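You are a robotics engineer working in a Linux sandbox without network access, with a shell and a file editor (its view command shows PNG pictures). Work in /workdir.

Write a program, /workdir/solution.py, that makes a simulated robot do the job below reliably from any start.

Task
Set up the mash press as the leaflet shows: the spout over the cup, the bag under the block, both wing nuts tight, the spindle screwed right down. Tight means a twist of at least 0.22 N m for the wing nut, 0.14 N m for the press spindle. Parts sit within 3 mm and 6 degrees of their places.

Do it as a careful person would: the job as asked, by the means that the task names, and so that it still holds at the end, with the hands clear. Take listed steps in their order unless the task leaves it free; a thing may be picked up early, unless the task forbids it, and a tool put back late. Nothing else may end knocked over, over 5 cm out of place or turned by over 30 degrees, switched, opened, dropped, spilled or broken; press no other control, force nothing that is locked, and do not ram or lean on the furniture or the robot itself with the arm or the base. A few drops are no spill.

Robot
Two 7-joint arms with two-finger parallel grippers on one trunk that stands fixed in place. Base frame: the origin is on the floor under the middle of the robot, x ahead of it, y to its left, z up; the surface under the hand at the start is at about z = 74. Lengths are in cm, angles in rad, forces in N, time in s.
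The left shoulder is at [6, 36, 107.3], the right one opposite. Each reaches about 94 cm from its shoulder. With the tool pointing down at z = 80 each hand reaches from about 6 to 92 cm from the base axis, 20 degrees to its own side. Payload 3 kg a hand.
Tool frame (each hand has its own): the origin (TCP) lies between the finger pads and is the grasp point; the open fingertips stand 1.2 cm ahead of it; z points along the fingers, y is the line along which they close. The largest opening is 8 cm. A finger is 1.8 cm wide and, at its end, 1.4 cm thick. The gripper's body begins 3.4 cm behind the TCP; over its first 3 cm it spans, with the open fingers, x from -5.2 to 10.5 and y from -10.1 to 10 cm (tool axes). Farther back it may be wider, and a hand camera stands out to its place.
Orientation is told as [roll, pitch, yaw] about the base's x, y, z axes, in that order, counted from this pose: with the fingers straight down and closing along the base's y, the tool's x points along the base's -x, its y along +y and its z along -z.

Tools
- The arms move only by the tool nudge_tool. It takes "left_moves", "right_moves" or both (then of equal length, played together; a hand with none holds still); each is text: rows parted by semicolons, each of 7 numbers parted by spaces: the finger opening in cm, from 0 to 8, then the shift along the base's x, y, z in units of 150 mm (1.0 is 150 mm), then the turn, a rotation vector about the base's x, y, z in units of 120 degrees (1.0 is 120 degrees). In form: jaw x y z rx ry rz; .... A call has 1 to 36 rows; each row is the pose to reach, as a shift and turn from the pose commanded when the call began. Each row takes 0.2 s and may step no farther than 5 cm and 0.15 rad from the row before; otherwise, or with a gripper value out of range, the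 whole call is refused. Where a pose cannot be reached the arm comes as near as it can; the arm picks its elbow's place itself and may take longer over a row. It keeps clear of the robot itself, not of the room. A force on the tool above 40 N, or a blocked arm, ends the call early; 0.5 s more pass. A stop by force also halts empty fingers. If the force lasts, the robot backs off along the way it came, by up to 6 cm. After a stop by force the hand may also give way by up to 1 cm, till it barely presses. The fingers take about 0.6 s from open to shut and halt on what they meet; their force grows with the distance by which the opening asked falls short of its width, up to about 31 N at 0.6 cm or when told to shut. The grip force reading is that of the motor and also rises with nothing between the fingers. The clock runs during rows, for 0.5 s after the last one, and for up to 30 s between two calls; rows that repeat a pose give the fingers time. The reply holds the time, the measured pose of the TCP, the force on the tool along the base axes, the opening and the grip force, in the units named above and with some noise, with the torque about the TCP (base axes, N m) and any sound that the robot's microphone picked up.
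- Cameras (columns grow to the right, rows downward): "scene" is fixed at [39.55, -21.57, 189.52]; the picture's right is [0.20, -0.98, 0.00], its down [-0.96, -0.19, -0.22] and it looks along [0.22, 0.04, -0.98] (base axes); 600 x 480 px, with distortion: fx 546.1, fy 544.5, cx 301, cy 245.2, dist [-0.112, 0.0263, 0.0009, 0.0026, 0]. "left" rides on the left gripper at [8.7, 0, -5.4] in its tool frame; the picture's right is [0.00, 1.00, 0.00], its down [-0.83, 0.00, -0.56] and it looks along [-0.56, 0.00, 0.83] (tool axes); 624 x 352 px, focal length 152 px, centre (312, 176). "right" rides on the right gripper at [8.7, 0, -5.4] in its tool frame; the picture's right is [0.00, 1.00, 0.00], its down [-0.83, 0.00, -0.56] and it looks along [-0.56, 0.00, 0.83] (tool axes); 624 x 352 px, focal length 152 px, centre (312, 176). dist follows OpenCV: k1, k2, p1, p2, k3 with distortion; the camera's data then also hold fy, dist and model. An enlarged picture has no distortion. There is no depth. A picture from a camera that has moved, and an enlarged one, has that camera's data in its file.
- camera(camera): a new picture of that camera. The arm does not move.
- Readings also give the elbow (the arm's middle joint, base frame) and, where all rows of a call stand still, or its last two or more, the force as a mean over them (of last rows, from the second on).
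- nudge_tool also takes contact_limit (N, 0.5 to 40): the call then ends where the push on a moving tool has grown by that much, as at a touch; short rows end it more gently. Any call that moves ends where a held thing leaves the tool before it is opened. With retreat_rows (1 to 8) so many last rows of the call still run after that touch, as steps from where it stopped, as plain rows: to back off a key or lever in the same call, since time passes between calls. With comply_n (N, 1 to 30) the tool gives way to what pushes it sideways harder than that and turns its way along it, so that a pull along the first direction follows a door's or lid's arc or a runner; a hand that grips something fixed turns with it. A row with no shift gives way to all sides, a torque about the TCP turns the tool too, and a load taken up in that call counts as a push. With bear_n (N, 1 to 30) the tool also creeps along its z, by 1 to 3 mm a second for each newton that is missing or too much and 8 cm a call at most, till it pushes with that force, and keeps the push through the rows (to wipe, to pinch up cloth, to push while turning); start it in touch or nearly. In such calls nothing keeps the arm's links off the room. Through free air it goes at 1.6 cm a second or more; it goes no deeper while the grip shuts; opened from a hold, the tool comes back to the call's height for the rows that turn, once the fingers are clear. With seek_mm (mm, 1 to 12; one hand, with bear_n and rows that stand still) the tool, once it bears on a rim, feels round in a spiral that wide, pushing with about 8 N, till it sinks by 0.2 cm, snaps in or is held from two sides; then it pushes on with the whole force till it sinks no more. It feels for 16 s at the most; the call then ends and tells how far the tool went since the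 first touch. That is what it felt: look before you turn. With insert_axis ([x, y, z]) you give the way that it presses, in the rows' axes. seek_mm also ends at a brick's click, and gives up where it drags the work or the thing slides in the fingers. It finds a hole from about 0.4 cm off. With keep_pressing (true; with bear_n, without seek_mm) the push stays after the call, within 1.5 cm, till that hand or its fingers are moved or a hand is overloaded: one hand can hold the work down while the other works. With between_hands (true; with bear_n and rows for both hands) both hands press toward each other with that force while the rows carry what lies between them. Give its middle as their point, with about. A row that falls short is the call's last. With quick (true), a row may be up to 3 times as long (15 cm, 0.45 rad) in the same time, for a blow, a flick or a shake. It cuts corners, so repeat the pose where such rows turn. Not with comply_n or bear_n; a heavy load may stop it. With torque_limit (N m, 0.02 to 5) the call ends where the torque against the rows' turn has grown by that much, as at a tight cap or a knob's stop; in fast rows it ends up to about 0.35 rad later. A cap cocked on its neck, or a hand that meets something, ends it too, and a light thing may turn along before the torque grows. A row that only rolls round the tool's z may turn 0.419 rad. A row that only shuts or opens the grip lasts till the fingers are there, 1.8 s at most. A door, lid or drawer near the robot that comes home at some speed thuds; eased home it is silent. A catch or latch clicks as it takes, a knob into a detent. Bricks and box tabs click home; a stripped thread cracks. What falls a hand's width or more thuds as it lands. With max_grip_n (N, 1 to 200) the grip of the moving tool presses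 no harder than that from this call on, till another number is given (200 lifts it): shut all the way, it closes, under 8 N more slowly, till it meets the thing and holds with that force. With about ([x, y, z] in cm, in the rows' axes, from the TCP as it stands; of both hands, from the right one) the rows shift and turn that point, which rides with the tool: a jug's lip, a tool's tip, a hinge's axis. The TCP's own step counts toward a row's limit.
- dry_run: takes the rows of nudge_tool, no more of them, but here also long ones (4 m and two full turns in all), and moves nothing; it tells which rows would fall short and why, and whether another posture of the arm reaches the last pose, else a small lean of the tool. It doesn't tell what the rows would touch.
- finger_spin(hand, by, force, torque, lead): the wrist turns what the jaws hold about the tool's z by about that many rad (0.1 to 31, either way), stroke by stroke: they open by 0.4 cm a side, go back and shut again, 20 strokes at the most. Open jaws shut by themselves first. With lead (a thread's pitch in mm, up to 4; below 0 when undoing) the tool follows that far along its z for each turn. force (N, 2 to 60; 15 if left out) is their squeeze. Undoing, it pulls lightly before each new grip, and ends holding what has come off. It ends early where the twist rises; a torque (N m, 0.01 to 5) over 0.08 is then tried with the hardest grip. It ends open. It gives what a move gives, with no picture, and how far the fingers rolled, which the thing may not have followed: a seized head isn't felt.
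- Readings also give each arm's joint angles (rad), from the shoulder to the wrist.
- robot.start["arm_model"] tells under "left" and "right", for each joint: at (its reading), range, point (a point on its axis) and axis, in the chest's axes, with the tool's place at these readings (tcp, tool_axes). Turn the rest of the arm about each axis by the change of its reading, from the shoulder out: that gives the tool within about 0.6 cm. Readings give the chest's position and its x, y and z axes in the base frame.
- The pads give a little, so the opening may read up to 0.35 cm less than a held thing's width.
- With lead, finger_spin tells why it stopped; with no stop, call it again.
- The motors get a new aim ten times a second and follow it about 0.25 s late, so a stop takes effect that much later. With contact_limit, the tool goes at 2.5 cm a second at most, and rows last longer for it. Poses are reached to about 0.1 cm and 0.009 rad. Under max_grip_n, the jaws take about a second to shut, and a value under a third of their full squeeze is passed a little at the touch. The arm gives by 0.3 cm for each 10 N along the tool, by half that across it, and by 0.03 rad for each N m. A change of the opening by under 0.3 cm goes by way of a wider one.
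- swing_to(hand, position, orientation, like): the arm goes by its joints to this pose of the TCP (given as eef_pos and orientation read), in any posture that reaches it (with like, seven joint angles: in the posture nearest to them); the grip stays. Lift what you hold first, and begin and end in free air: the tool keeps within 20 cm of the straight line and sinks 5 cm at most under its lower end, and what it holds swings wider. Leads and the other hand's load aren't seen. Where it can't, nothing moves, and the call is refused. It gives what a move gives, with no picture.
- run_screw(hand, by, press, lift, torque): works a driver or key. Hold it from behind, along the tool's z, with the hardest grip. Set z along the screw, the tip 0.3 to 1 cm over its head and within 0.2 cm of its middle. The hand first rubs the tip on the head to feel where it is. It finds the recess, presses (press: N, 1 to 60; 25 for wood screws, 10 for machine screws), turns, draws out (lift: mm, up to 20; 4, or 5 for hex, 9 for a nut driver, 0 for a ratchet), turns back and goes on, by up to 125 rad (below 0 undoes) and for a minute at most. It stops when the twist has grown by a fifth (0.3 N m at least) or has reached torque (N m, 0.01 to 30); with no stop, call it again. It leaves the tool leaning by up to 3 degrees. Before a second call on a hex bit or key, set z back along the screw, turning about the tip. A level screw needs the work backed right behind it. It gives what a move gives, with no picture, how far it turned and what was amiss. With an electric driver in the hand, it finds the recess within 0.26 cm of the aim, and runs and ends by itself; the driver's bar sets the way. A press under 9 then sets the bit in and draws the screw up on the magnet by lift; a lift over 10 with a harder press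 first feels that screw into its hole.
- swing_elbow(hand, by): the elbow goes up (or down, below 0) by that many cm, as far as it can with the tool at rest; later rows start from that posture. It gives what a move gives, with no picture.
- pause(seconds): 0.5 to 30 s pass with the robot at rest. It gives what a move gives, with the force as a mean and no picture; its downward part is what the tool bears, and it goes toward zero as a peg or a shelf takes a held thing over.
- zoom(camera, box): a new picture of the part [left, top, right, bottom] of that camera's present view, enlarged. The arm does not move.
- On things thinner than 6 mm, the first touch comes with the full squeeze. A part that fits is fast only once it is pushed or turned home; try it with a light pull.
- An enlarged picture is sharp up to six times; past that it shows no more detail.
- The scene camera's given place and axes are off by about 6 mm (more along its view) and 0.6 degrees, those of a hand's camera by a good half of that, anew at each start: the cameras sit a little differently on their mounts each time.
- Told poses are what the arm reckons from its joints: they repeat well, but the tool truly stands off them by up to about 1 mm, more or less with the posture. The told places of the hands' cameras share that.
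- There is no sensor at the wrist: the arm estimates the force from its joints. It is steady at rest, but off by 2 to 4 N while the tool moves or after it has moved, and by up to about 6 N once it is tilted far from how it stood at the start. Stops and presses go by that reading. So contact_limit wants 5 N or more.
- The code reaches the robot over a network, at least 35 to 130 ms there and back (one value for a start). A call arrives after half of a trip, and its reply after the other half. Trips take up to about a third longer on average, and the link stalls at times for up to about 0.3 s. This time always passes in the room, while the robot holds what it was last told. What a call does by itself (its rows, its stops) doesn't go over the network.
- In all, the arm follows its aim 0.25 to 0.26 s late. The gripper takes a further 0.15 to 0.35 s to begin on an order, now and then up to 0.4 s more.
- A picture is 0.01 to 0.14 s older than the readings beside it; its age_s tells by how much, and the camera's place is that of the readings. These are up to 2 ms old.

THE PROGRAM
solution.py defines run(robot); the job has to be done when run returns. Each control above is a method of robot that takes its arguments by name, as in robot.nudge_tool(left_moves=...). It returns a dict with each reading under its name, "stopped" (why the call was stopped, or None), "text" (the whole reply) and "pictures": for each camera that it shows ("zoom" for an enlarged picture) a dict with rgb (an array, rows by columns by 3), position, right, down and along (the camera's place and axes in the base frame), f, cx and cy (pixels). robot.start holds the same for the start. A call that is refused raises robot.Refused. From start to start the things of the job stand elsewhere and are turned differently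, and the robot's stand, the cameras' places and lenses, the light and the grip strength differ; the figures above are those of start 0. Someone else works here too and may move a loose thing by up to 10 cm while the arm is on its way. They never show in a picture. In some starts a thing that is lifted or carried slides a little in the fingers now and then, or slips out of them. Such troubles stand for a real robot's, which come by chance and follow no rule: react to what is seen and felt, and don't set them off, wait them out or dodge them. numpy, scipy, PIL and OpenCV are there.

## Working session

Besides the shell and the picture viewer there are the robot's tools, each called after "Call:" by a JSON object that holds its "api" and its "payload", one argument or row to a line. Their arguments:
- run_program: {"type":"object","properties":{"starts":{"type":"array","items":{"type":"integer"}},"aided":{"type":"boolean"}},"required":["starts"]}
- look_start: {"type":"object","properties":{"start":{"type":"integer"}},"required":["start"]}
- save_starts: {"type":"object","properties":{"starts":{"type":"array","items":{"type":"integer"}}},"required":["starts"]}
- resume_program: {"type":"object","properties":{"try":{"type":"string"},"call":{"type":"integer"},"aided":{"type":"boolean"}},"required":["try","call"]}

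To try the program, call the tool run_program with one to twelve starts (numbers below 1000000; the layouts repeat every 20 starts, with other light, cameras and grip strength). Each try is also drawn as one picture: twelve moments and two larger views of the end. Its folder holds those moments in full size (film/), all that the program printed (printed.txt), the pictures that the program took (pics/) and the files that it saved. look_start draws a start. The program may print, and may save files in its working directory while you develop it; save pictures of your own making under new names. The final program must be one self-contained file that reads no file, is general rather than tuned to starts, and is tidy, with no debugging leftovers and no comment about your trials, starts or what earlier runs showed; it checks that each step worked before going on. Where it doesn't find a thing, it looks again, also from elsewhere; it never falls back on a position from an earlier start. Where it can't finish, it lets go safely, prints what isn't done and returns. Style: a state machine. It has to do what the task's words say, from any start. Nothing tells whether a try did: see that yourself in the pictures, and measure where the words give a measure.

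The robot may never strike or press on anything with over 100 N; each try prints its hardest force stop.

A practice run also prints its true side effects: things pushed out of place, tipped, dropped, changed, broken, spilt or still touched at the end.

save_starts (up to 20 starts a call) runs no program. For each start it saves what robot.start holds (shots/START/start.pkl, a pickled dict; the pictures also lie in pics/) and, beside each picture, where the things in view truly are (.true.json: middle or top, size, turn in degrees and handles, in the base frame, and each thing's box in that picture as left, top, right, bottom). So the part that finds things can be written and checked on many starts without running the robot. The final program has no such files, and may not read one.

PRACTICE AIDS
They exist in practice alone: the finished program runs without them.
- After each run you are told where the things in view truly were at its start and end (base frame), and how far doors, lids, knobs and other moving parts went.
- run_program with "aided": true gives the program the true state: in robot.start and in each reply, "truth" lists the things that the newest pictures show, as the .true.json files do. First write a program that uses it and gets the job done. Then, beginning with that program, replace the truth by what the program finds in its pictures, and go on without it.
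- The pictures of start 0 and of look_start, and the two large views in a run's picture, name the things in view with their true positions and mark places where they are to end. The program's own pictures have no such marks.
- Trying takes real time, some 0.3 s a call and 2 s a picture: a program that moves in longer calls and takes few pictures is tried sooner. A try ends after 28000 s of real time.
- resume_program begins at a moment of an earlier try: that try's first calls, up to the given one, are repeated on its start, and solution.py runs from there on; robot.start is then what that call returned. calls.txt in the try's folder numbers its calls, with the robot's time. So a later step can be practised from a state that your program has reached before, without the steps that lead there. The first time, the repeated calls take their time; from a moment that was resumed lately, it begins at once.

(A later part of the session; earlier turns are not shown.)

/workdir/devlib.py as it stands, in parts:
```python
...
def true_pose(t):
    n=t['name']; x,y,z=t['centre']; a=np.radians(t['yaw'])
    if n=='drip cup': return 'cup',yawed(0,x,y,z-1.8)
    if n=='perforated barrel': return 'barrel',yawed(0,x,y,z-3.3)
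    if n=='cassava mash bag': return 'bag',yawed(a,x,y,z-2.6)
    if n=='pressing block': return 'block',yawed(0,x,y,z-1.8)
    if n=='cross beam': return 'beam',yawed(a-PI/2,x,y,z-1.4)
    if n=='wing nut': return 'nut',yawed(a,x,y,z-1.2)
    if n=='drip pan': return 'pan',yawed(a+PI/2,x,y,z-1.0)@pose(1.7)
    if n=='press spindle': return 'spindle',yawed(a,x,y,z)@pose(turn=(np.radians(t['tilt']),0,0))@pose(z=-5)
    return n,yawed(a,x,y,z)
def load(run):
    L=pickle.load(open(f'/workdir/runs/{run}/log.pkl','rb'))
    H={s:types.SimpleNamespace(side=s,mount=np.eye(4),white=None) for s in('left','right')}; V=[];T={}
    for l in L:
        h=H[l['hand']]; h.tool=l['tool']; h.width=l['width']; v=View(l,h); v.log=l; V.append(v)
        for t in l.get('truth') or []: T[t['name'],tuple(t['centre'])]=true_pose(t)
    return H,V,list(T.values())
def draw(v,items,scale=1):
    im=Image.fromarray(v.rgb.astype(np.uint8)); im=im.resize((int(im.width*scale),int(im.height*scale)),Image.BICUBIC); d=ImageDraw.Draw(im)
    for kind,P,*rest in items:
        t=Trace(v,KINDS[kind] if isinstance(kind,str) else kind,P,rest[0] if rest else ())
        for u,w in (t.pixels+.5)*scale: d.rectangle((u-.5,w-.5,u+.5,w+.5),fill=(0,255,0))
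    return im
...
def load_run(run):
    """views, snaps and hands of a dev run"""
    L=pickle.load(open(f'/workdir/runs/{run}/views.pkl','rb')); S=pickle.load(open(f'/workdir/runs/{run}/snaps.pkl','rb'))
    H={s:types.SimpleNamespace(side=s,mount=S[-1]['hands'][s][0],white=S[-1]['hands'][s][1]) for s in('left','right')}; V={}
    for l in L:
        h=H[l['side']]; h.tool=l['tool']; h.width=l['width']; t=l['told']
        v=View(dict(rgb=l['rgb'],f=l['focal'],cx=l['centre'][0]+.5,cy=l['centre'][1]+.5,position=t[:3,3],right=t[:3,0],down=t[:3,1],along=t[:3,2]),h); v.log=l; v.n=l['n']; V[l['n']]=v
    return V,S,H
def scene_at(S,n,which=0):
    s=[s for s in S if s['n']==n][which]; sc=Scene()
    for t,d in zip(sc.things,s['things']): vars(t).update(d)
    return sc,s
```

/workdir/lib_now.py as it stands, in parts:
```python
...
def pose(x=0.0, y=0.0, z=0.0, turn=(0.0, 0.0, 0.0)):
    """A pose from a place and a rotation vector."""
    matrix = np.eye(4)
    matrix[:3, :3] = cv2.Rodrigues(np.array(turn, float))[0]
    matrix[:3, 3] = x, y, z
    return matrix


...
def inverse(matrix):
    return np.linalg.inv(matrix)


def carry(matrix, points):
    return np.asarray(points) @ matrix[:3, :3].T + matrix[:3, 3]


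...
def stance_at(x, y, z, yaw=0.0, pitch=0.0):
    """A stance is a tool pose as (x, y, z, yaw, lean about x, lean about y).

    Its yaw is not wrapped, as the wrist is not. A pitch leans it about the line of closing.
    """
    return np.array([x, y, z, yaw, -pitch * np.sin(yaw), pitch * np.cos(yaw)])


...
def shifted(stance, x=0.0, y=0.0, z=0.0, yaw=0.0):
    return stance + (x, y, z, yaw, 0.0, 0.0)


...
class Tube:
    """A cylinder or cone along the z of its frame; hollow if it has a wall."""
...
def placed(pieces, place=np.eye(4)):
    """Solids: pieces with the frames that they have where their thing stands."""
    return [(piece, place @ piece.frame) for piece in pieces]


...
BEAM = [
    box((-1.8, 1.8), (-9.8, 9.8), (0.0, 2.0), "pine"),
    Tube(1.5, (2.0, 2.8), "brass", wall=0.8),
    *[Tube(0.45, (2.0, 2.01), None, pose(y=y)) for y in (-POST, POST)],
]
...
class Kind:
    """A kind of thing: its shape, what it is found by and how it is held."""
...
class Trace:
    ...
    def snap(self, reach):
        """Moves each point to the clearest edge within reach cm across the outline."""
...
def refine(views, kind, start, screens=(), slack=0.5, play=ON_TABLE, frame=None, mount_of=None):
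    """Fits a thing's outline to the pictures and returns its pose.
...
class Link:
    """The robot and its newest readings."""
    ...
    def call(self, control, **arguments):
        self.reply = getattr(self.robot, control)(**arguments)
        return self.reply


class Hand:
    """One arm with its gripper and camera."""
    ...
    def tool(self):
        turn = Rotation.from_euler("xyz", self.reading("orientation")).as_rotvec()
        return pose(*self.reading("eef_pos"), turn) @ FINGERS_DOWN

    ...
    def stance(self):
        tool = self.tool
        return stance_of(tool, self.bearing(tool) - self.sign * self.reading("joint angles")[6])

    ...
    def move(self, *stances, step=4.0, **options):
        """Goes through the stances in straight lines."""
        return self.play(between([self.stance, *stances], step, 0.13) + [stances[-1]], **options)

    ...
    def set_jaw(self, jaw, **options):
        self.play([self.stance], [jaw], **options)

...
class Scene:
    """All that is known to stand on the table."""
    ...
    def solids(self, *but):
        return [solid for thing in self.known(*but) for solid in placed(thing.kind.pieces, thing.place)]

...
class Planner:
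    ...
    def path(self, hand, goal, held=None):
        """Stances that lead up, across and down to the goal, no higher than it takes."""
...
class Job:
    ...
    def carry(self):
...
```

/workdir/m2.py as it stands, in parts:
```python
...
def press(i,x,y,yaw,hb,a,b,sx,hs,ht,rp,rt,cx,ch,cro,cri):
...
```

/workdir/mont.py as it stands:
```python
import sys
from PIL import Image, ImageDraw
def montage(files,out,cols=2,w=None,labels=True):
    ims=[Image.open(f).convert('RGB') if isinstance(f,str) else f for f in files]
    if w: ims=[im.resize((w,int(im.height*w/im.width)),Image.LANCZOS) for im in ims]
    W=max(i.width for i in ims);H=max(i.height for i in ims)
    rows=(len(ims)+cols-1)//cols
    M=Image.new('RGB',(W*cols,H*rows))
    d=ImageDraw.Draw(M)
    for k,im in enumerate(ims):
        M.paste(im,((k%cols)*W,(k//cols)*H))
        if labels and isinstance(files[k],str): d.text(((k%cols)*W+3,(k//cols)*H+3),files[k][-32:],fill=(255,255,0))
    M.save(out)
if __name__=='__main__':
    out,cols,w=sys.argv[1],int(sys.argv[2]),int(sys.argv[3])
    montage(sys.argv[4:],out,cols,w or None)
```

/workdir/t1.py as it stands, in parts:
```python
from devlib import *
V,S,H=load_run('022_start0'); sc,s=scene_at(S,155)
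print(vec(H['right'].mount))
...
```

View /workdir/tmp/a.png

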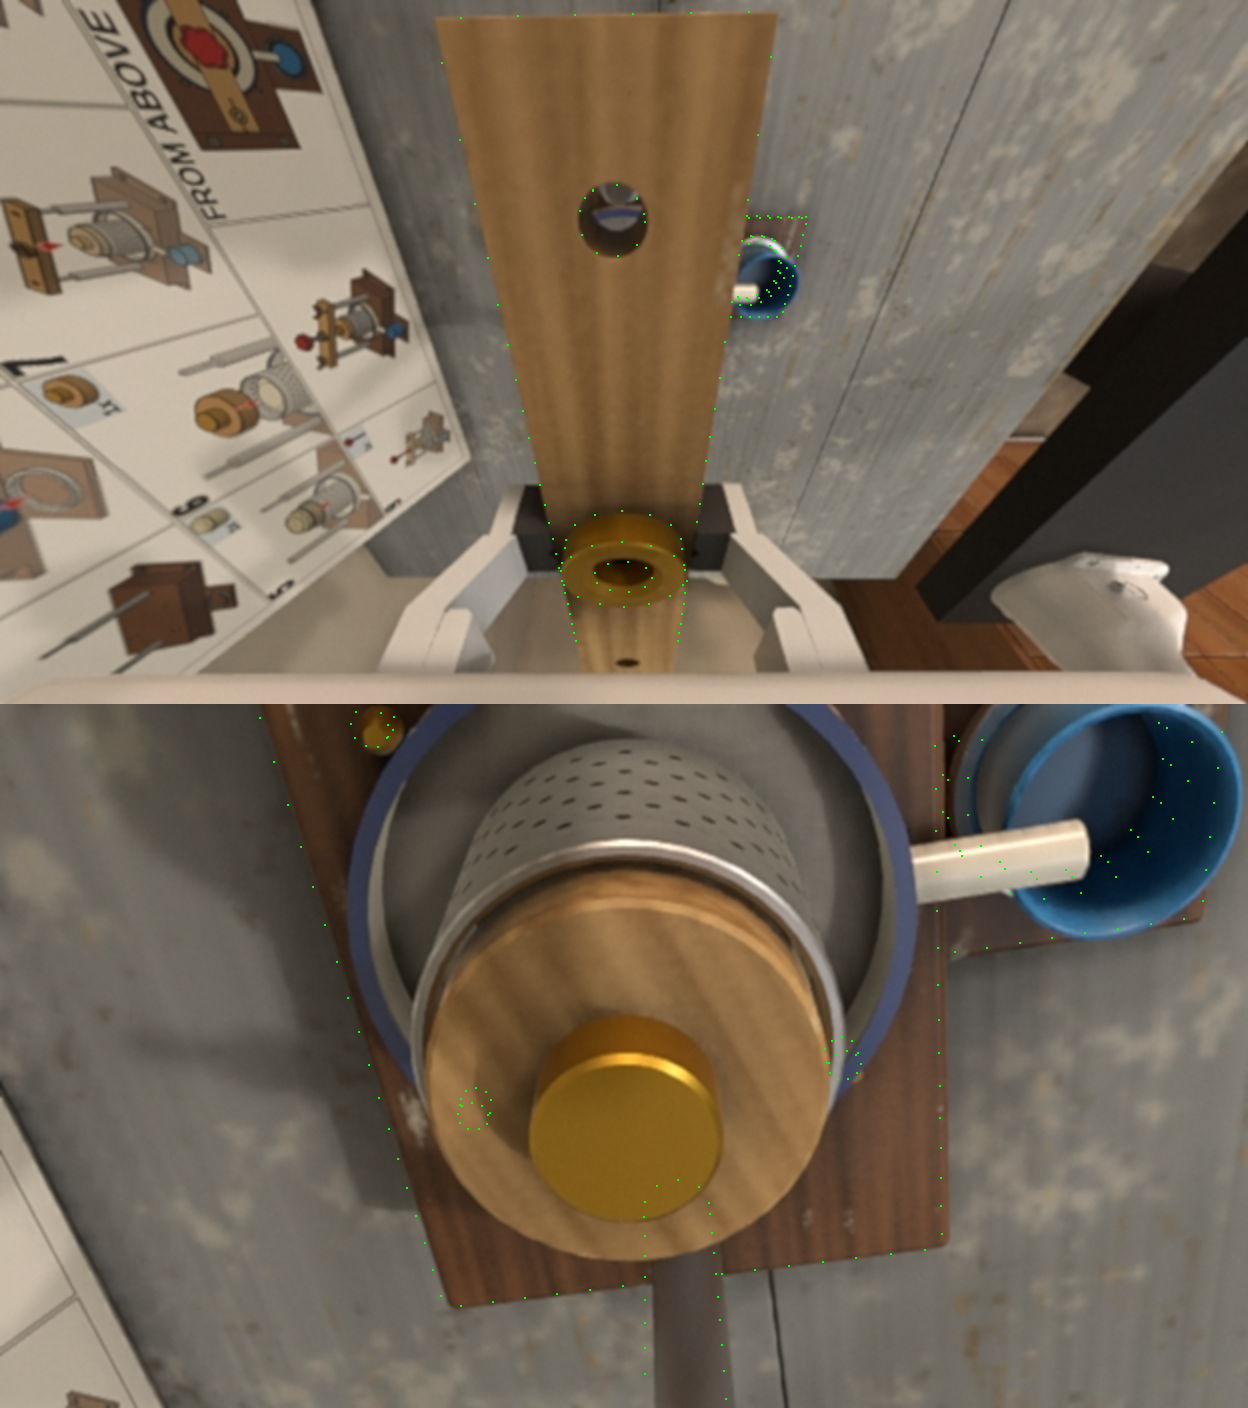

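```bash
cd /workdir; cat > expl.py <<'E'
import sys; sys.path.insert(0,'/workdir')
from lib_now import *
import pickle
from PIL import Image
np.set_printoptions(precision=2, suppress=True, linewidth=200)
def vec(P): return np.r_[P[:3,3],np.degrees(Rotation.from_matrix(P[:3,:3]).as_rotvec())]
class Ex:
    def __init__(s,robot,run,n,which=0):
        first=pickle.load(open(f'/workdir/runs/{run}/first.pkl','rb'))
        class R:
            start=first
            def __getattr__(q,n): return getattr(robot,n)
        s.robot=robot; s.link=Link(R()); s.h=Hand(s.link,'right'); s.link.call('pause',seconds=0.5)
        s.snap=[x for x in pickle.load(open(f'/workdir/runs/{run}/snaps.pkl','rb')) if x['n']==n][which]
        s.h.mount,s.h.white,s.h.jaw=s.snap['hands']['right']; s.scene=Scene(); s.V=[]
        for t,d in zip(s.scene.things,s.snap['things']): vars(t).update(d)
    def rep(s,tag,name):
        st=(s.link.reply['stopped'] or '')[:30]; r=s.link.call('pause',seconds=0.6)
        T=[t for t in r.get('truth',[]) if t['name']==name]
        print(tag,r['right_eef_pos'],r['right_orientation'],'F',r['right_ft_force'],'T',r['right_ft_torque'],r['right_gripper_width'],st,[(t['centre'],t['yaw'],t['tilt']) for t in T])
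    def look(s,pts):
        v=s.h.look(pts); s.V.append(dict(n=len(s.V),side='right',tool=v.tool,width=s.h.width,rgb=v.rgb.astype(np.uint8),focal=v.focal,centre=v.centre,told=v.told,truth=None))
        pickle.dump(s.V,open('views.pkl','wb')); pickle.dump([s.snap],open('snaps.pkl','wb')); return v
E
cat > solution.py <<'E'
import sys; sys.path.insert(0,'/workdir')
from expl import *
def run(robot):
    e=Ex(robot,'022_start0',138); h=e.h
    P=e.scene.press.place; print(vec(P))
    base=stance_at(72.1,-14.15,97.0,1.565)
    pts=carry(P,np.array([(x,y*s,z) for x in(-1,1) for y in (6.8,8.8) for s in(-1,1) for z in (14,20)]))
    for dx in(-3.5,3.5,-4.5,4.5):
        h.move(shifted(base,x=dx)); e.look(pts); e.rep(dx,'cross beam')
        e.look(pts[pts[:,1]<-14])
E
```

```text
(no output)
```

Call:
{"api": "resume_program", "payload": {
  "try": "022_start0",
  "call": 139,
  "aided": true
}}

```text
start 0: the program ran to its end; ended at 306 s after 17 calls; force stops 0; side effects: mp bar is still touched; picture: runs/024_start0/film.png
truly, at the start (base frame, cm): drip cup middle [55.3, -14.2, 75.8], turned -124.0 degrees; drip pan middle [48.5, 3.6, 75.0], turned -102.0 degrees; perforated barrel middle [73.6, 9.4, 77.3], turned -120.0 degrees; cassava mash bag middle [86.4, 17.8, 76.6], turned -116.0 degrees; pressing block middle [80.3, -33.4, 75.8], turned -52.0 degrees; cross beam middle [56.5, -31.0, 75.4], turned -66.0 degrees; wing nut middle [69.5, -30.9, 75.2], turned -88.0 degrees; wing nut middle [64.6, -44.7, 75.2], turned 72.0 degrees; press spindle middle [92.8, -42.0, 75.5], turned 46.0 degrees
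truly, at the end (base frame, cm): drip cup middle [62.0, -13.9, 76.4], turned -117.0 degrees; drip pan middle [70.3, -13.9, 79.5], turned -90.0 degrees; perforated barrel middle [72.1, -13.9, 82.2], turned -98.0 degrees; pressing block middle [72.1, -13.9, 86.4], turned -69.0 degrees; cross beam middle [76.5, -14.0, 96.7], turned -90.0 degrees; wing nut middle [69.5, -30.9, 75.2], turned -88.0 degrees; wing nut middle [64.6, -44.7, 75.2], turned 72.0 degrees; press spindle middle [92.8, -42.0, 75.5], turned 46.0 degrees; leaflet middle [99.4, -14.0, 87.3], turned -90.0 degrees; spindle holder middle [78.1, -43.5, 75.8], turned -90.0 degrees
[ 72.11 -14.17  74.     0.     0.    -0.22]
-3.5 [68.7, -14.12, 97.08] [-0.002, -0.005, 1.564] F [0.1, -0.4, -2.2] T [0.12, 0.1, -0.09] 3.57  [([68.6, -13.9, 96.8], -90.0, 0)]
3.5 [75.55, -14.17, 96.98] [0.004, -0.003, 1.566] F [-0.6, 1.0, -2.1] T [-0.14, -0.01, -0.1] 3.57  [([75.5, -14.0, 96.7], -90.0, 0)]
-4.5 [67.63, -14.13, 96.99] [0.002, 0.005, 1.566] F [0.5, 0.8, -2.2] T [-0.09, 0.27, -0.1] 3.57  [([67.6, -13.9, 96.7], -90.0, 0)]
4.5 [76.56, -14.2, 96.95] [-0.004, 0.002, 1.56] F [-1.3, 0.2, -2.4] T [-0.15, 0.01, -0.03] 3.57  [([76.5, -14.0, 96.7], -90.0, 0)]
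```

```bash
cd /workdir; cat >> devlib.py <<'E'
def stack(ims,cols=1):
    w=max(i.width for i in ims); h=max(i.height for i in ims); o=Image.new('RGB',(w*cols,h*-(-len(ims)//cols)))
    for k,i in enumerate(ims): o.paste(i,(k%cols*w,k//cols*h))
    return o
E
cat > t1.py <<'E'
from devlib import *
V,S,H=load_run('024_start0'); sc,s=scene_at(S,138)
POSTS=[*[Tube(0.8,(12,SHOULDER),'steel',pose(y=y)) for y in(-POST,POST)],*[Tube(0.4,(SHOULDER,STUD_TIP),'steel',pose(y=y)) for y in(-POST,POST)]]
K=Kind(POSTS,POSTS[2],PI); K.size=6
held=s['step']['held']; ims=[]
for idx in([0,2],[4,6],[1,3],[5,7]):
    vs=[V[i] for i in idx]
    for v in vs: v.fingers=v.fingers+placed(BEAM,v.tool@held)
    for play in ((1,1,0,0,0,.1),(1,1,.3,0,0,.1)):
        P=refine(vs,K,sc.press.place,(),0.3,play); print(idx,vec(P), vs[0].focal)
    for v in vs: print('  single',vec(refine([v],K,sc.press.place,(),0.3,(1,1,0,0,0,.1))), 'beam',vec(inverse(v.tool@held)@refine([types.SimpleNamespace] and [v],KINDS['beam'],v.tool@held,(),.3,IN_FINGERS,v.tool)) if 0 else '')
    if idx in([0,2],[1,3]): ims+=[draw(v,[(K,P)],1.5) for v in vs]
stack(ims,2).save('tmp/a.png')
E
python t1.py
```

```text
[0, 2] [ 71.35 -14.23  74.     0.     0.     5.47] 250.3
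[0, 2] [ 71.71 -14.15  73.19   0.     0.     0.55] 250.3
  single [ 72.11 -14.17  74.     0.     0.    -0.22] beam 
  single [ 71.37 -14.24  74.     0.     0.     5.61] beam 
[4, 6] [ 72.13 -14.16  74.     0.     0.    -0.26] 247.9
[4, 6] [ 72.13 -14.16  73.96   0.     0.    -0.26] 247.9
  single [ 72.1  -14.15  74.     0.     0.    -0.08] beam 
  single [ 72.15 -14.17  74.     0.     0.    -0.21] beam 
[1, 3] [ 72.28 -14.1   74.     0.     0.    -1.82] 608.6
[1, 3] [ 71.81 -14.17  73.48   0.     0.     0.92] 608.6
  single [ 72.11 -14.17  74.     0.     0.    -0.22] beam 
  single [ 72.28 -14.1   74.     0.     0.    -1.82] beam 
[5, 7] [ 72.2  -14.16  74.     0.     0.    -0.61] 608.6
[5, 7] [ 72.13 -14.16  73.92   0.     0.    -0.13] 608.6
  single [ 72.1  -14.18  74.     0.     0.    -0.25] beam 
  single [ 72.14 -14.16  74.     0.     0.    -0.09] beam 
```

View /workdir/tmp/a.png

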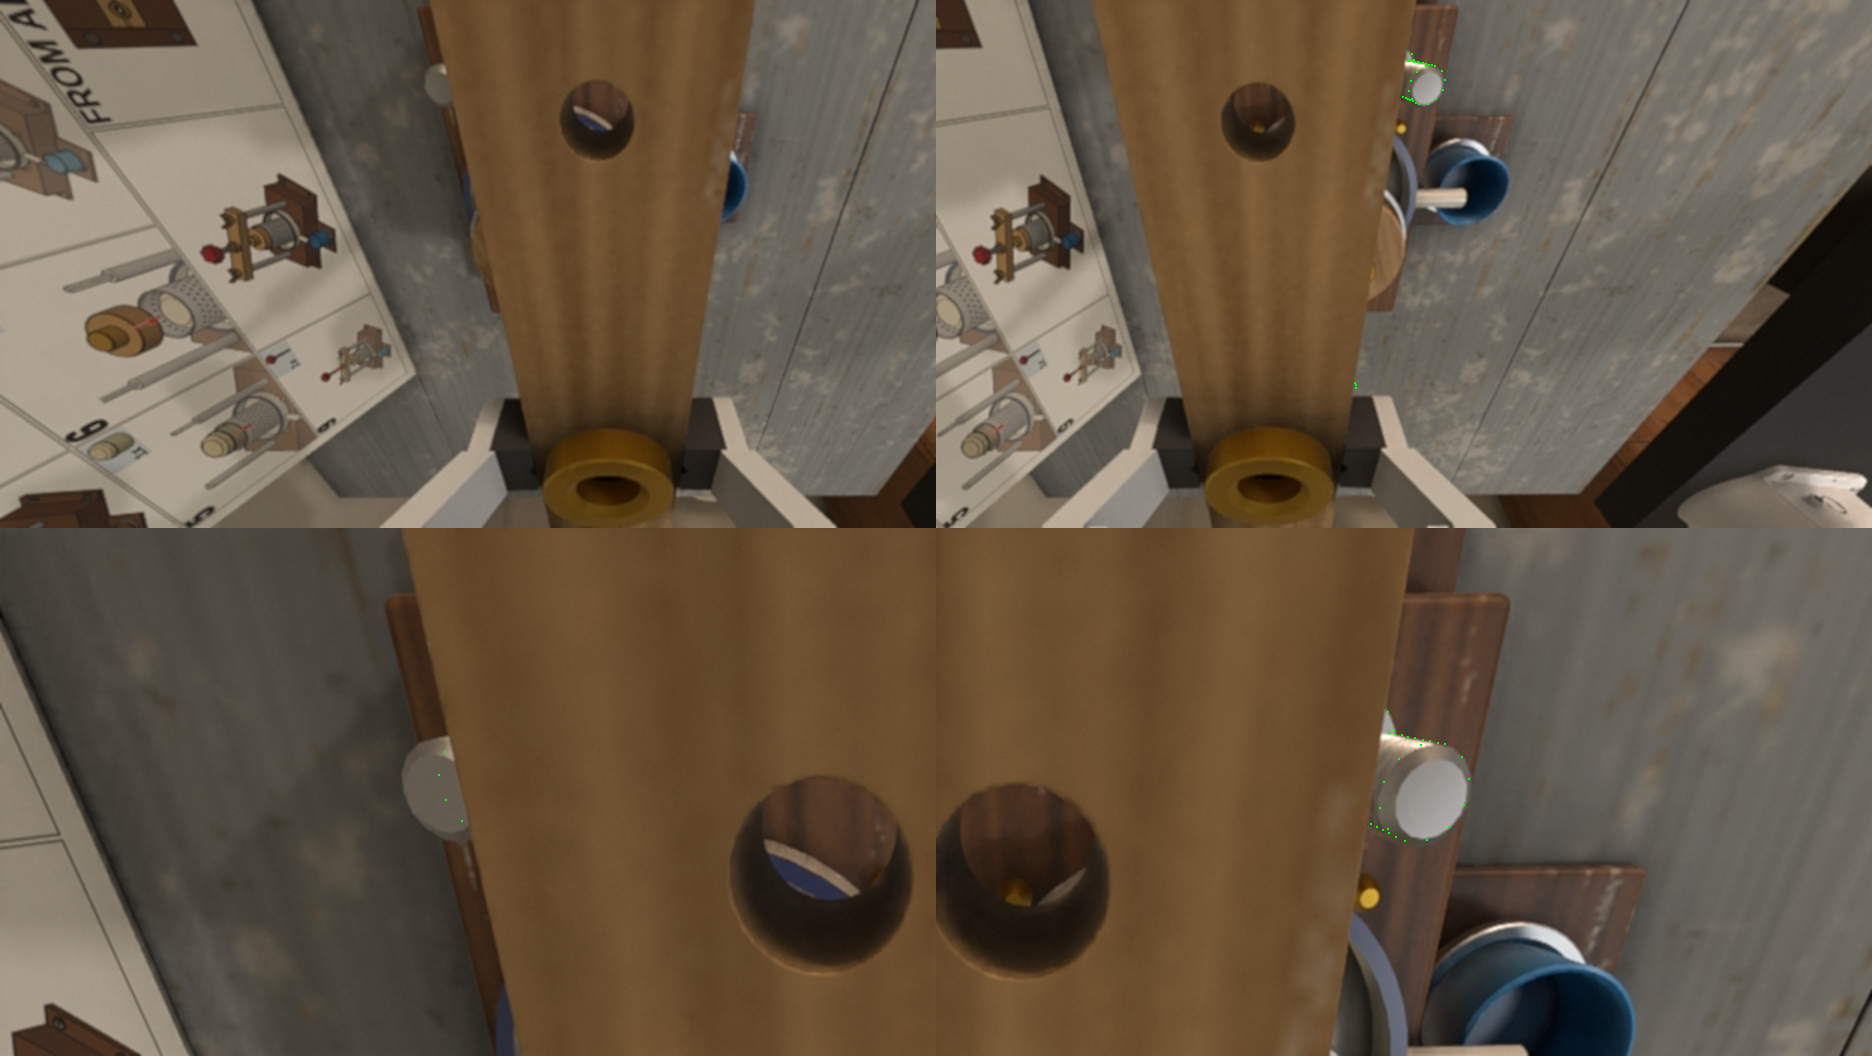

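```bash
cd /workdir; cat > solution.py <<'E'
import sys; sys.path.insert(0,'/workdir')
from expl import *
def run(robot):
    e=Ex(robot,'022_start0',138); h=e.h
    goal=stance_at(72.17,-14.155,91.6,1.556)
    for dx,dy in[(0,0),(-.1,0),(0,.1),(0,-.1),(-.2,0),(0,.2),(.1,0),(0,-.2),(-.3,0)]:
        aim=shifted(goal,dx,dy)
        h.move(shifted(aim,z=5.2)); h.move(shifted(aim,z=4.3),step=.25)
        h.move(shifted(aim,z=2.9 if dx or dy else 0.0),step=.25,contact_limit=7); e.rep(f'{dx} {dy}','cross beam')
        h.move(shifted(h.stance,z=95.6-h.stance[2]),step=.25)
    e.rep('end','cross beam')
E
```

```text
(no output)
```

Call:
{"api": "resume_program", "payload": {
  "try": "022_start0",
  "call": 139,
  "aided": true
}}

```text
start 0: the program ran to its end; ended at 368 s after 47 calls; force stops 0; side effects: mp bar is still touched; picture: runs/025_start0/film.png
truly, at the start (base frame, cm): drip cup middle [55.3, -14.2, 75.8], turned -124.0 degrees; drip pan middle [48.5, 3.6, 75.0], turned -102.0 degrees; perforated barrel middle [73.6, 9.4, 77.3], turned -120.0 degrees; cassava mash bag middle [86.4, 17.8, 76.6], turned -116.0 degrees; pressing block middle [80.3, -33.4, 75.8], turned -52.0 degrees; cross beam middle [56.5, -31.0, 75.4], turned -66.0 degrees; wing nut middle [69.5, -30.9, 75.2], turned -88.0 degrees; wing nut middle [64.6, -44.7, 75.2], turned 72.0 degrees; press spindle middle [92.8, -42.0, 75.5], turned 46.0 degrees
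truly, at the end (base frame, cm): drip cup middle [62.0, -13.9, 76.4], turned -117.0 degrees; drip pan middle [70.3, -13.9, 79.5], turned -90.0 degrees; perforated barrel middle [72.1, -13.9, 82.2], turned -98.0 degrees; pressing block middle [72.1, -13.9, 86.4], turned -69.0 degrees; cross beam middle [71.7, -14.0, 95.1], turned -88.0 degrees; wing nut middle [69.5, -30.9, 75.2], turned -88.0 degrees; wing nut middle [64.6, -44.7, 75.2], turned 72.0 degrees; press spindle middle [92.8, -42.0, 75.5], turned 46.0 degrees; leaflet middle [99.4, -14.0, 87.3], turned -90.0 degrees; spindle holder middle [78.1, -43.5, 75.8], turned -90.0 degrees
0 0 [72.19, -14.16, 91.64] [0.003, -0.003, 1.555] F [0.3, 0.9, 1.7] T [-0.16, 0.16, 0.15] 3.57  [([72.1, -14.0, 91.4], -90.0, 0)]
-0.1 0 [72.03, -14.19, 94.5] [-0.002, -0.005, 1.555] F [-0.8, 1.1, -2.5] T [-0.08, 0.04, 0.16] 3.57  [([72.0, -14.0, 94.3], -90.0, 0)]
0 0.1 [72.15, -14.11, 94.44] [-0.002, 0.005, 1.557] F [-1.6, -1.3, -2.3] T [-0.16, -0.05, 0.02] 3.57  [([72.1, -13.9, 94.2], -90.0, 2)]
0 -0.1 [72.16, -14.28, 94.56] [-0.002, 0.004, 1.557] F [-0.1, 0.8, -0.6] T [-0.09, 0.08, 0.08] 3.57  [([72.1, -14.1, 94.3], -90.0, 6)]
-0.2 0 [72.0, -14.22, 94.6] [-0.002, -0.012, 1.548] F [2.4, -0.6, 1.5] T [0.07, -0.12, 0.08] 3.57  [([71.9, -14.0, 94.4], -90.0, 3)]
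0 0.2 [72.2, -13.99, 95.19] [-0.003, 0.0, 1.553] F [0.7, -0.7, -1.3] T [-0.08, 0.13, 0.15] 3.57 stopped in row 6 (right hand): [([72.1, -13.8, 94.9], -88.0, 0)]
0.1 0 [72.29, -14.1, 94.55] [-0.003, 0.002, 1.554] F [1.4, 2.5, 0.5] T [-0.06, 0.06, 0.04] 3.57  [([72.2, -13.9, 94.3], -88.0, 5)]
0 -0.2 [72.17, -14.26, 95.12] [0.003, 0.009, 1.55] F [0.3, 1.2, 0.6] T [-0.1, 0.11, -0.21] 3.57 stopped in row 6 (right hand): [([72.1, -14.1, 94.9], -89.0, 0)]
-0.3 0 [71.87, -14.19, 94.63] [-0.003, -0.003, 1.555] F [1.2, -1.3, 1.7] T [0.03, 0.17, 0.01] 3.57  [([71.8, -14.0, 94.4], -88.0, 5)]
end [71.82, -14.2, 95.41] [-0.002, -0.002, 1.557] F [0.5, -2.7, -3.7] T [0.16, 0.24, -0.06] 3.57  [([71.7, -14.0, 95.1], -88.0, 6)]
```

```bash
cd /workdir; echo 0 > tmp/ctr; cat > solution.py <<'E'
import sys; sys.path.insert(0,'/workdir')
from expl import *
def run(robot):
    k=int(open('/workdir/tmp/ctr').read()); open('/workdir/tmp/ctr','w').write(str(k+1))
    e=Ex(robot,'022_start0',138); h=e.h
    goal=stance_at(72.14,-14.15,91.6,1.556)
    dx,dy,depth=[(.15,0,.6),(0,-.15,.6),(-.12,.12,.6),(.22,0,.6)][k]
    aim=shifted(goal,dx,dy)
    h.move(shifted(aim,z=5.2)); h.move(shifted(aim,z=4.3),step=.25)
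    h.move(shifted(aim,z=3.6-depth),step=.25,contact_limit=7); e.rep(f'{dx} {dy}','cross beam')
    h.set_jaw(4.0); e.rep('open','cross beam'); print([l for l in h.link.reply['text'].split('\n') if 'sound' in l or 'hear' in l])
E
```

```text
(no output)
```

Call:
{"api": "resume_program", "payload": {
  "try": "022_start0",
  "call": 139,
  "aided": true
}}

```text
start 0: the program ran to its end; ended at 304 s after 7 calls; force stops 0; side effects: none; picture: runs/026_start0/film.png
truly, at the start (base frame, cm): drip cup middle [55.3, -14.2, 75.8], turned -124.0 degrees; drip pan middle [48.5, 3.6, 75.0], turned -102.0 degrees; perforated barrel middle [73.6, 9.4, 77.3], turned -120.0 degrees; cassava mash bag middle [86.4, 17.8, 76.6], turned -116.0 degrees; pressing block middle [80.3, -33.4, 75.8], turned -52.0 degrees; cross beam middle [56.5, -31.0, 75.4], turned -66.0 degrees; wing nut middle [69.5, -30.9, 75.2], turned -88.0 degrees; wing nut middle [64.6, -44.7, 75.2], turned 72.0 degrees; press spindle middle [92.8, -42.0, 75.5], turned 46.0 degrees
truly, at the end (base frame, cm): drip cup middle [62.0, -13.9, 76.4], turned -117.0 degrees; drip pan middle [70.3, -13.9, 79.5], turned -90.0 degrees; perforated barrel middle [72.1, -13.9, 82.2], turned -98.0 degrees; pressing block middle [72.1, -13.9, 86.4], turned -69.0 degrees; cross beam middle [72.1, -13.9, 91.4], turned -90.0 degrees; wing nut middle [69.5, -30.9, 75.2], turned -88.0 degrees; wing nut middle [64.6, -44.7, 75.2], turned 72.0 degrees; press spindle middle [92.8, -42.0, 75.5], turned 46.0 degrees; leaflet middle [99.4, -14.0, 87.3], turned -90.0 degrees; spindle holder middle [78.1, -43.5, 75.8], turned -90.0 degrees
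0.15 0 [72.23, -14.16, 94.64] [0.003, -0.001, 1.557] F [-1.0, -0.5, -0.2] T [0.08, 0.01, 0.17] 3.57  [([72.2, -14.0, 94.4], -90.0, 3)]
open [72.23, -14.16, 94.64] [0.003, -0.001, 1.557] F [0.3, 1.1, 0.0] T [0.0, 0.08, 0.11] 3.97  [([72.1, -13.9, 91.4], -90.0, 0)]
[]
```

Call:
{"api": "resume_program", "payload": {
  "try": "022_start0",
  "call": 139,
  "aided": true
}}

```text
start 0: the program ran to its end; ended at 304 s after 7 calls; force stops 0; side effects: none; picture: runs/027_start0/film.png
truly, at the start (base frame, cm): drip cup middle [55.3, -14.2, 75.8], turned -124.0 degrees; drip pan middle [48.5, 3.6, 75.0], turned -102.0 degrees; perforated barrel middle [73.6, 9.4, 77.3], turned -120.0 degrees; cassava mash bag middle [86.4, 17.8, 76.6], turned -116.0 degrees; pressing block middle [80.3, -33.4, 75.8], turned -52.0 degrees; cross beam middle [56.5, -31.0, 75.4], turned -66.0 degrees; wing nut middle [69.5, -30.9, 75.2], turned -88.0 degrees; wing nut middle [64.6, -44.7, 75.2], turned 72.0 degrees; press spindle middle [92.8, -42.0, 75.5], turned 46.0 degrees
truly, at the end (base frame, cm): drip cup middle [62.0, -13.9, 76.4], turned -117.0 degrees; drip pan middle [70.3, -13.9, 79.5], turned -90.0 degrees; perforated barrel middle [72.1, -13.9, 82.2], turned -98.0 degrees; pressing block middle [72.1, -13.9, 86.4], turned -69.0 degrees; cross beam middle [72.1, -13.9, 91.4], turned -90.0 degrees; wing nut middle [69.5, -30.9, 75.2], turned -88.0 degrees; wing nut middle [64.6, -44.7, 75.2], turned 72.0 degrees; press spindle middle [92.8, -42.0, 75.5], turned 46.0 degrees; leaflet middle [99.4, -14.0, 87.3], turned -90.0 degrees; spindle holder middle [78.1, -43.5, 75.8], turned -90.0 degrees
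0 -0.15 [72.14, -14.28, 94.6] [-0.004, -0.007, 1.558] F [-0.4, 3.1, -1.0] T [0.04, 0.06, 0.14] 3.57  [([72.1, -14.1, 94.4], -90.0, 0)]
open [72.14, -14.28, 94.59] [-0.004, -0.007, 1.558] F [0.3, 0.9, -0.3] T [0.0, 0.11, 0.06] 3.97  [([72.1, -13.9, 91.4], -90.0, 0)]
[]
```

Call:
{"api": "resume_program", "payload": {
  "try": "022_start0",
  "call": 139,
  "aided": true
}}

```text
start 0: the program ran to its end; ended at 304 s after 7 calls; force stops 0; side effects: none; picture: runs/028_start0/film.png
truly, at the start (base frame, cm): drip cup middle [55.3, -14.2, 75.8], turned -124.0 degrees; drip pan middle [48.5, 3.6, 75.0], turned -102.0 degrees; perforated barrel middle [73.6, 9.4, 77.3], turned -120.0 degrees; cassava mash bag middle [86.4, 17.8, 76.6], turned -116.0 degrees; pressing block middle [80.3, -33.4, 75.8], turned -52.0 degrees; cross beam middle [56.5, -31.0, 75.4], turned -66.0 degrees; wing nut middle [69.5, -30.9, 75.2], turned -88.0 degrees; wing nut middle [64.6, -44.7, 75.2], turned 72.0 degrees; press spindle middle [92.8, -42.0, 75.5], turned 46.0 degrees
truly, at the end (base frame, cm): drip cup middle [62.0, -13.9, 76.4], turned -117.0 degrees; drip pan middle [70.3, -13.9, 79.5], turned -90.0 degrees; perforated barrel middle [72.1, -13.9, 82.2], turned -98.0 degrees; pressing block middle [72.1, -13.9, 86.4], turned -69.0 degrees; cross beam middle [72.1, -14.0, 91.4], turned -90.0 degrees; wing nut middle [69.5, -30.9, 75.2], turned -88.0 degrees; wing nut middle [64.6, -44.7, 75.2], turned 72.0 degrees; press spindle middle [92.8, -42.0, 75.5], turned 46.0 degrees; leaflet middle [99.4, -14.0, 87.3], turned -90.0 degrees; spindle holder middle [78.1, -43.5, 75.8], turned -90.0 degrees
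-0.12 0.12 [72.05, -14.08, 94.52] [-0.002, -0.005, 1.557] F [1.6, -0.9, -1.1] T [-0.08, 0.01, 0.19] 3.57  [([72.0, -13.9, 94.3], -90.0, 2)]
open [72.01, -14.03, 94.53] [-0.002, -0.005, 1.557] F [0.1, 1.1, -0.4] T [-0.01, 0.05, 0.1] 3.97  [([72.1, -14.0, 91.4], -90.0, 0)]
[]
```

Call:
{"api": "resume_program", "payload": {
  "try": "022_start0",
  "call": 139,
  "aided": true
}}

```text
start 0: the program ran to its end; ended at 304 s after 7 calls; force stops 0; side effects: none; picture: runs/029_start0/film.png
truly, at the start (base frame, cm): drip cup middle [55.3, -14.2, 75.8], turned -124.0 degrees; drip pan middle [48.5, 3.6, 75.0], turned -102.0 degrees; perforated barrel middle [73.6, 9.4, 77.3], turned -120.0 degrees; cassava mash bag middle [86.4, 17.8, 76.6], turned -116.0 degrees; pressing block middle [80.3, -33.4, 75.8], turned -52.0 degrees; cross beam middle [56.5, -31.0, 75.4], turned -66.0 degrees; wing nut middle [69.5, -30.9, 75.2], turned -88.0 degrees; wing nut middle [64.6, -44.7, 75.2], turned 72.0 degrees; press spindle middle [92.8, -42.0, 75.5], turned 46.0 degrees
truly, at the end (base frame, cm): drip cup middle [62.0, -13.9, 76.4], turned -117.0 degrees; drip pan middle [70.3, -13.9, 79.5], turned -90.0 degrees; perforated barrel middle [72.1, -13.9, 82.2], turned -98.0 degrees; pressing block middle [72.1, -13.9, 86.4], turned -69.0 degrees; cross beam middle [72.1, -14.0, 91.4], turned -90.0 degrees; wing nut middle [69.5, -30.9, 75.2], turned -88.0 degrees; wing nut middle [64.6, -44.7, 75.2], turned 72.0 degrees; press spindle middle [92.8, -42.0, 75.5], turned 46.0 degrees; leaflet middle [99.4, -14.0, 87.3], turned -90.0 degrees; spindle holder middle [78.1, -43.5, 75.8], turned -90.0 degrees
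0.22 0 [72.27, -14.17, 94.77] [0.002, 0.0, 1.555] F [0.1, 0.6, -2.2] T [-0.08, 0.15, 0.01] 3.57 stopped in row 7 (right hand): [([72.2, -14.0, 94.5], -90.0, 3)]
open [72.27, -14.17, 94.77] [0.002, 0.0, 1.555] F [0.4, 0.5, -0.8] T [-0.05, 0.17, 0.01] 3.97  [([72.1, -14.0, 91.4], -90.0, 0)]
[]
```

```bash
cd /workdir
cat > t1.py <<'E'
from devlib import *
V,S,H=load_run('022_start0'); sc,s=scene_at(S,121)
ns=sorted(V); print(ns)
bag=sc.parts[3]; P=pose(72.18,-14.02,79.4)
ims=[draw(V[n],[('bag',P,sc.solids(bag,sc.parts[4]))],1.5) for n in ns if 110<n<115]
sc2,s2=scene_at(S,104)
ims+=[draw(V[n],[('bag',V[n].tool@s2['step']['held'])],1.5) for n in ns if 100<=n<=105]
stack(ims,2).save('tmp/a.png')
E
python t1.py
```

```text
[3, 5, 7, 9, 12, 14, 16, 18, 20, 22, 24, 26, 30, 32, 39, 41, 43, 45, 47, 49, 53, 55, 62, 64, 66, 70, 72, 79, 81, 84, 88, 95, 97, 99, 103, 105, 112, 114, 116, 120, 122, 129, 131, 133, 137, 139, 157, 159, 162, 164, 166, 168, 171, 173, 175, 177, 179, 181, 183, 186, 188, 190, 192, 195, 197, 199, 201, 203, 205, 207, 210, 212, 214, 216, 219, 221, 223, 225, 227, 229, 231, 234, 236, 238, 240, 243, 245, 247, 249, 251, 253, 255, 258, 260, 262, 264, 267, 269, 271, 273, 275, 277, 279, 282, 284, 286, 288, 291, 293, 295, 297, 299, 301, 303]
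```

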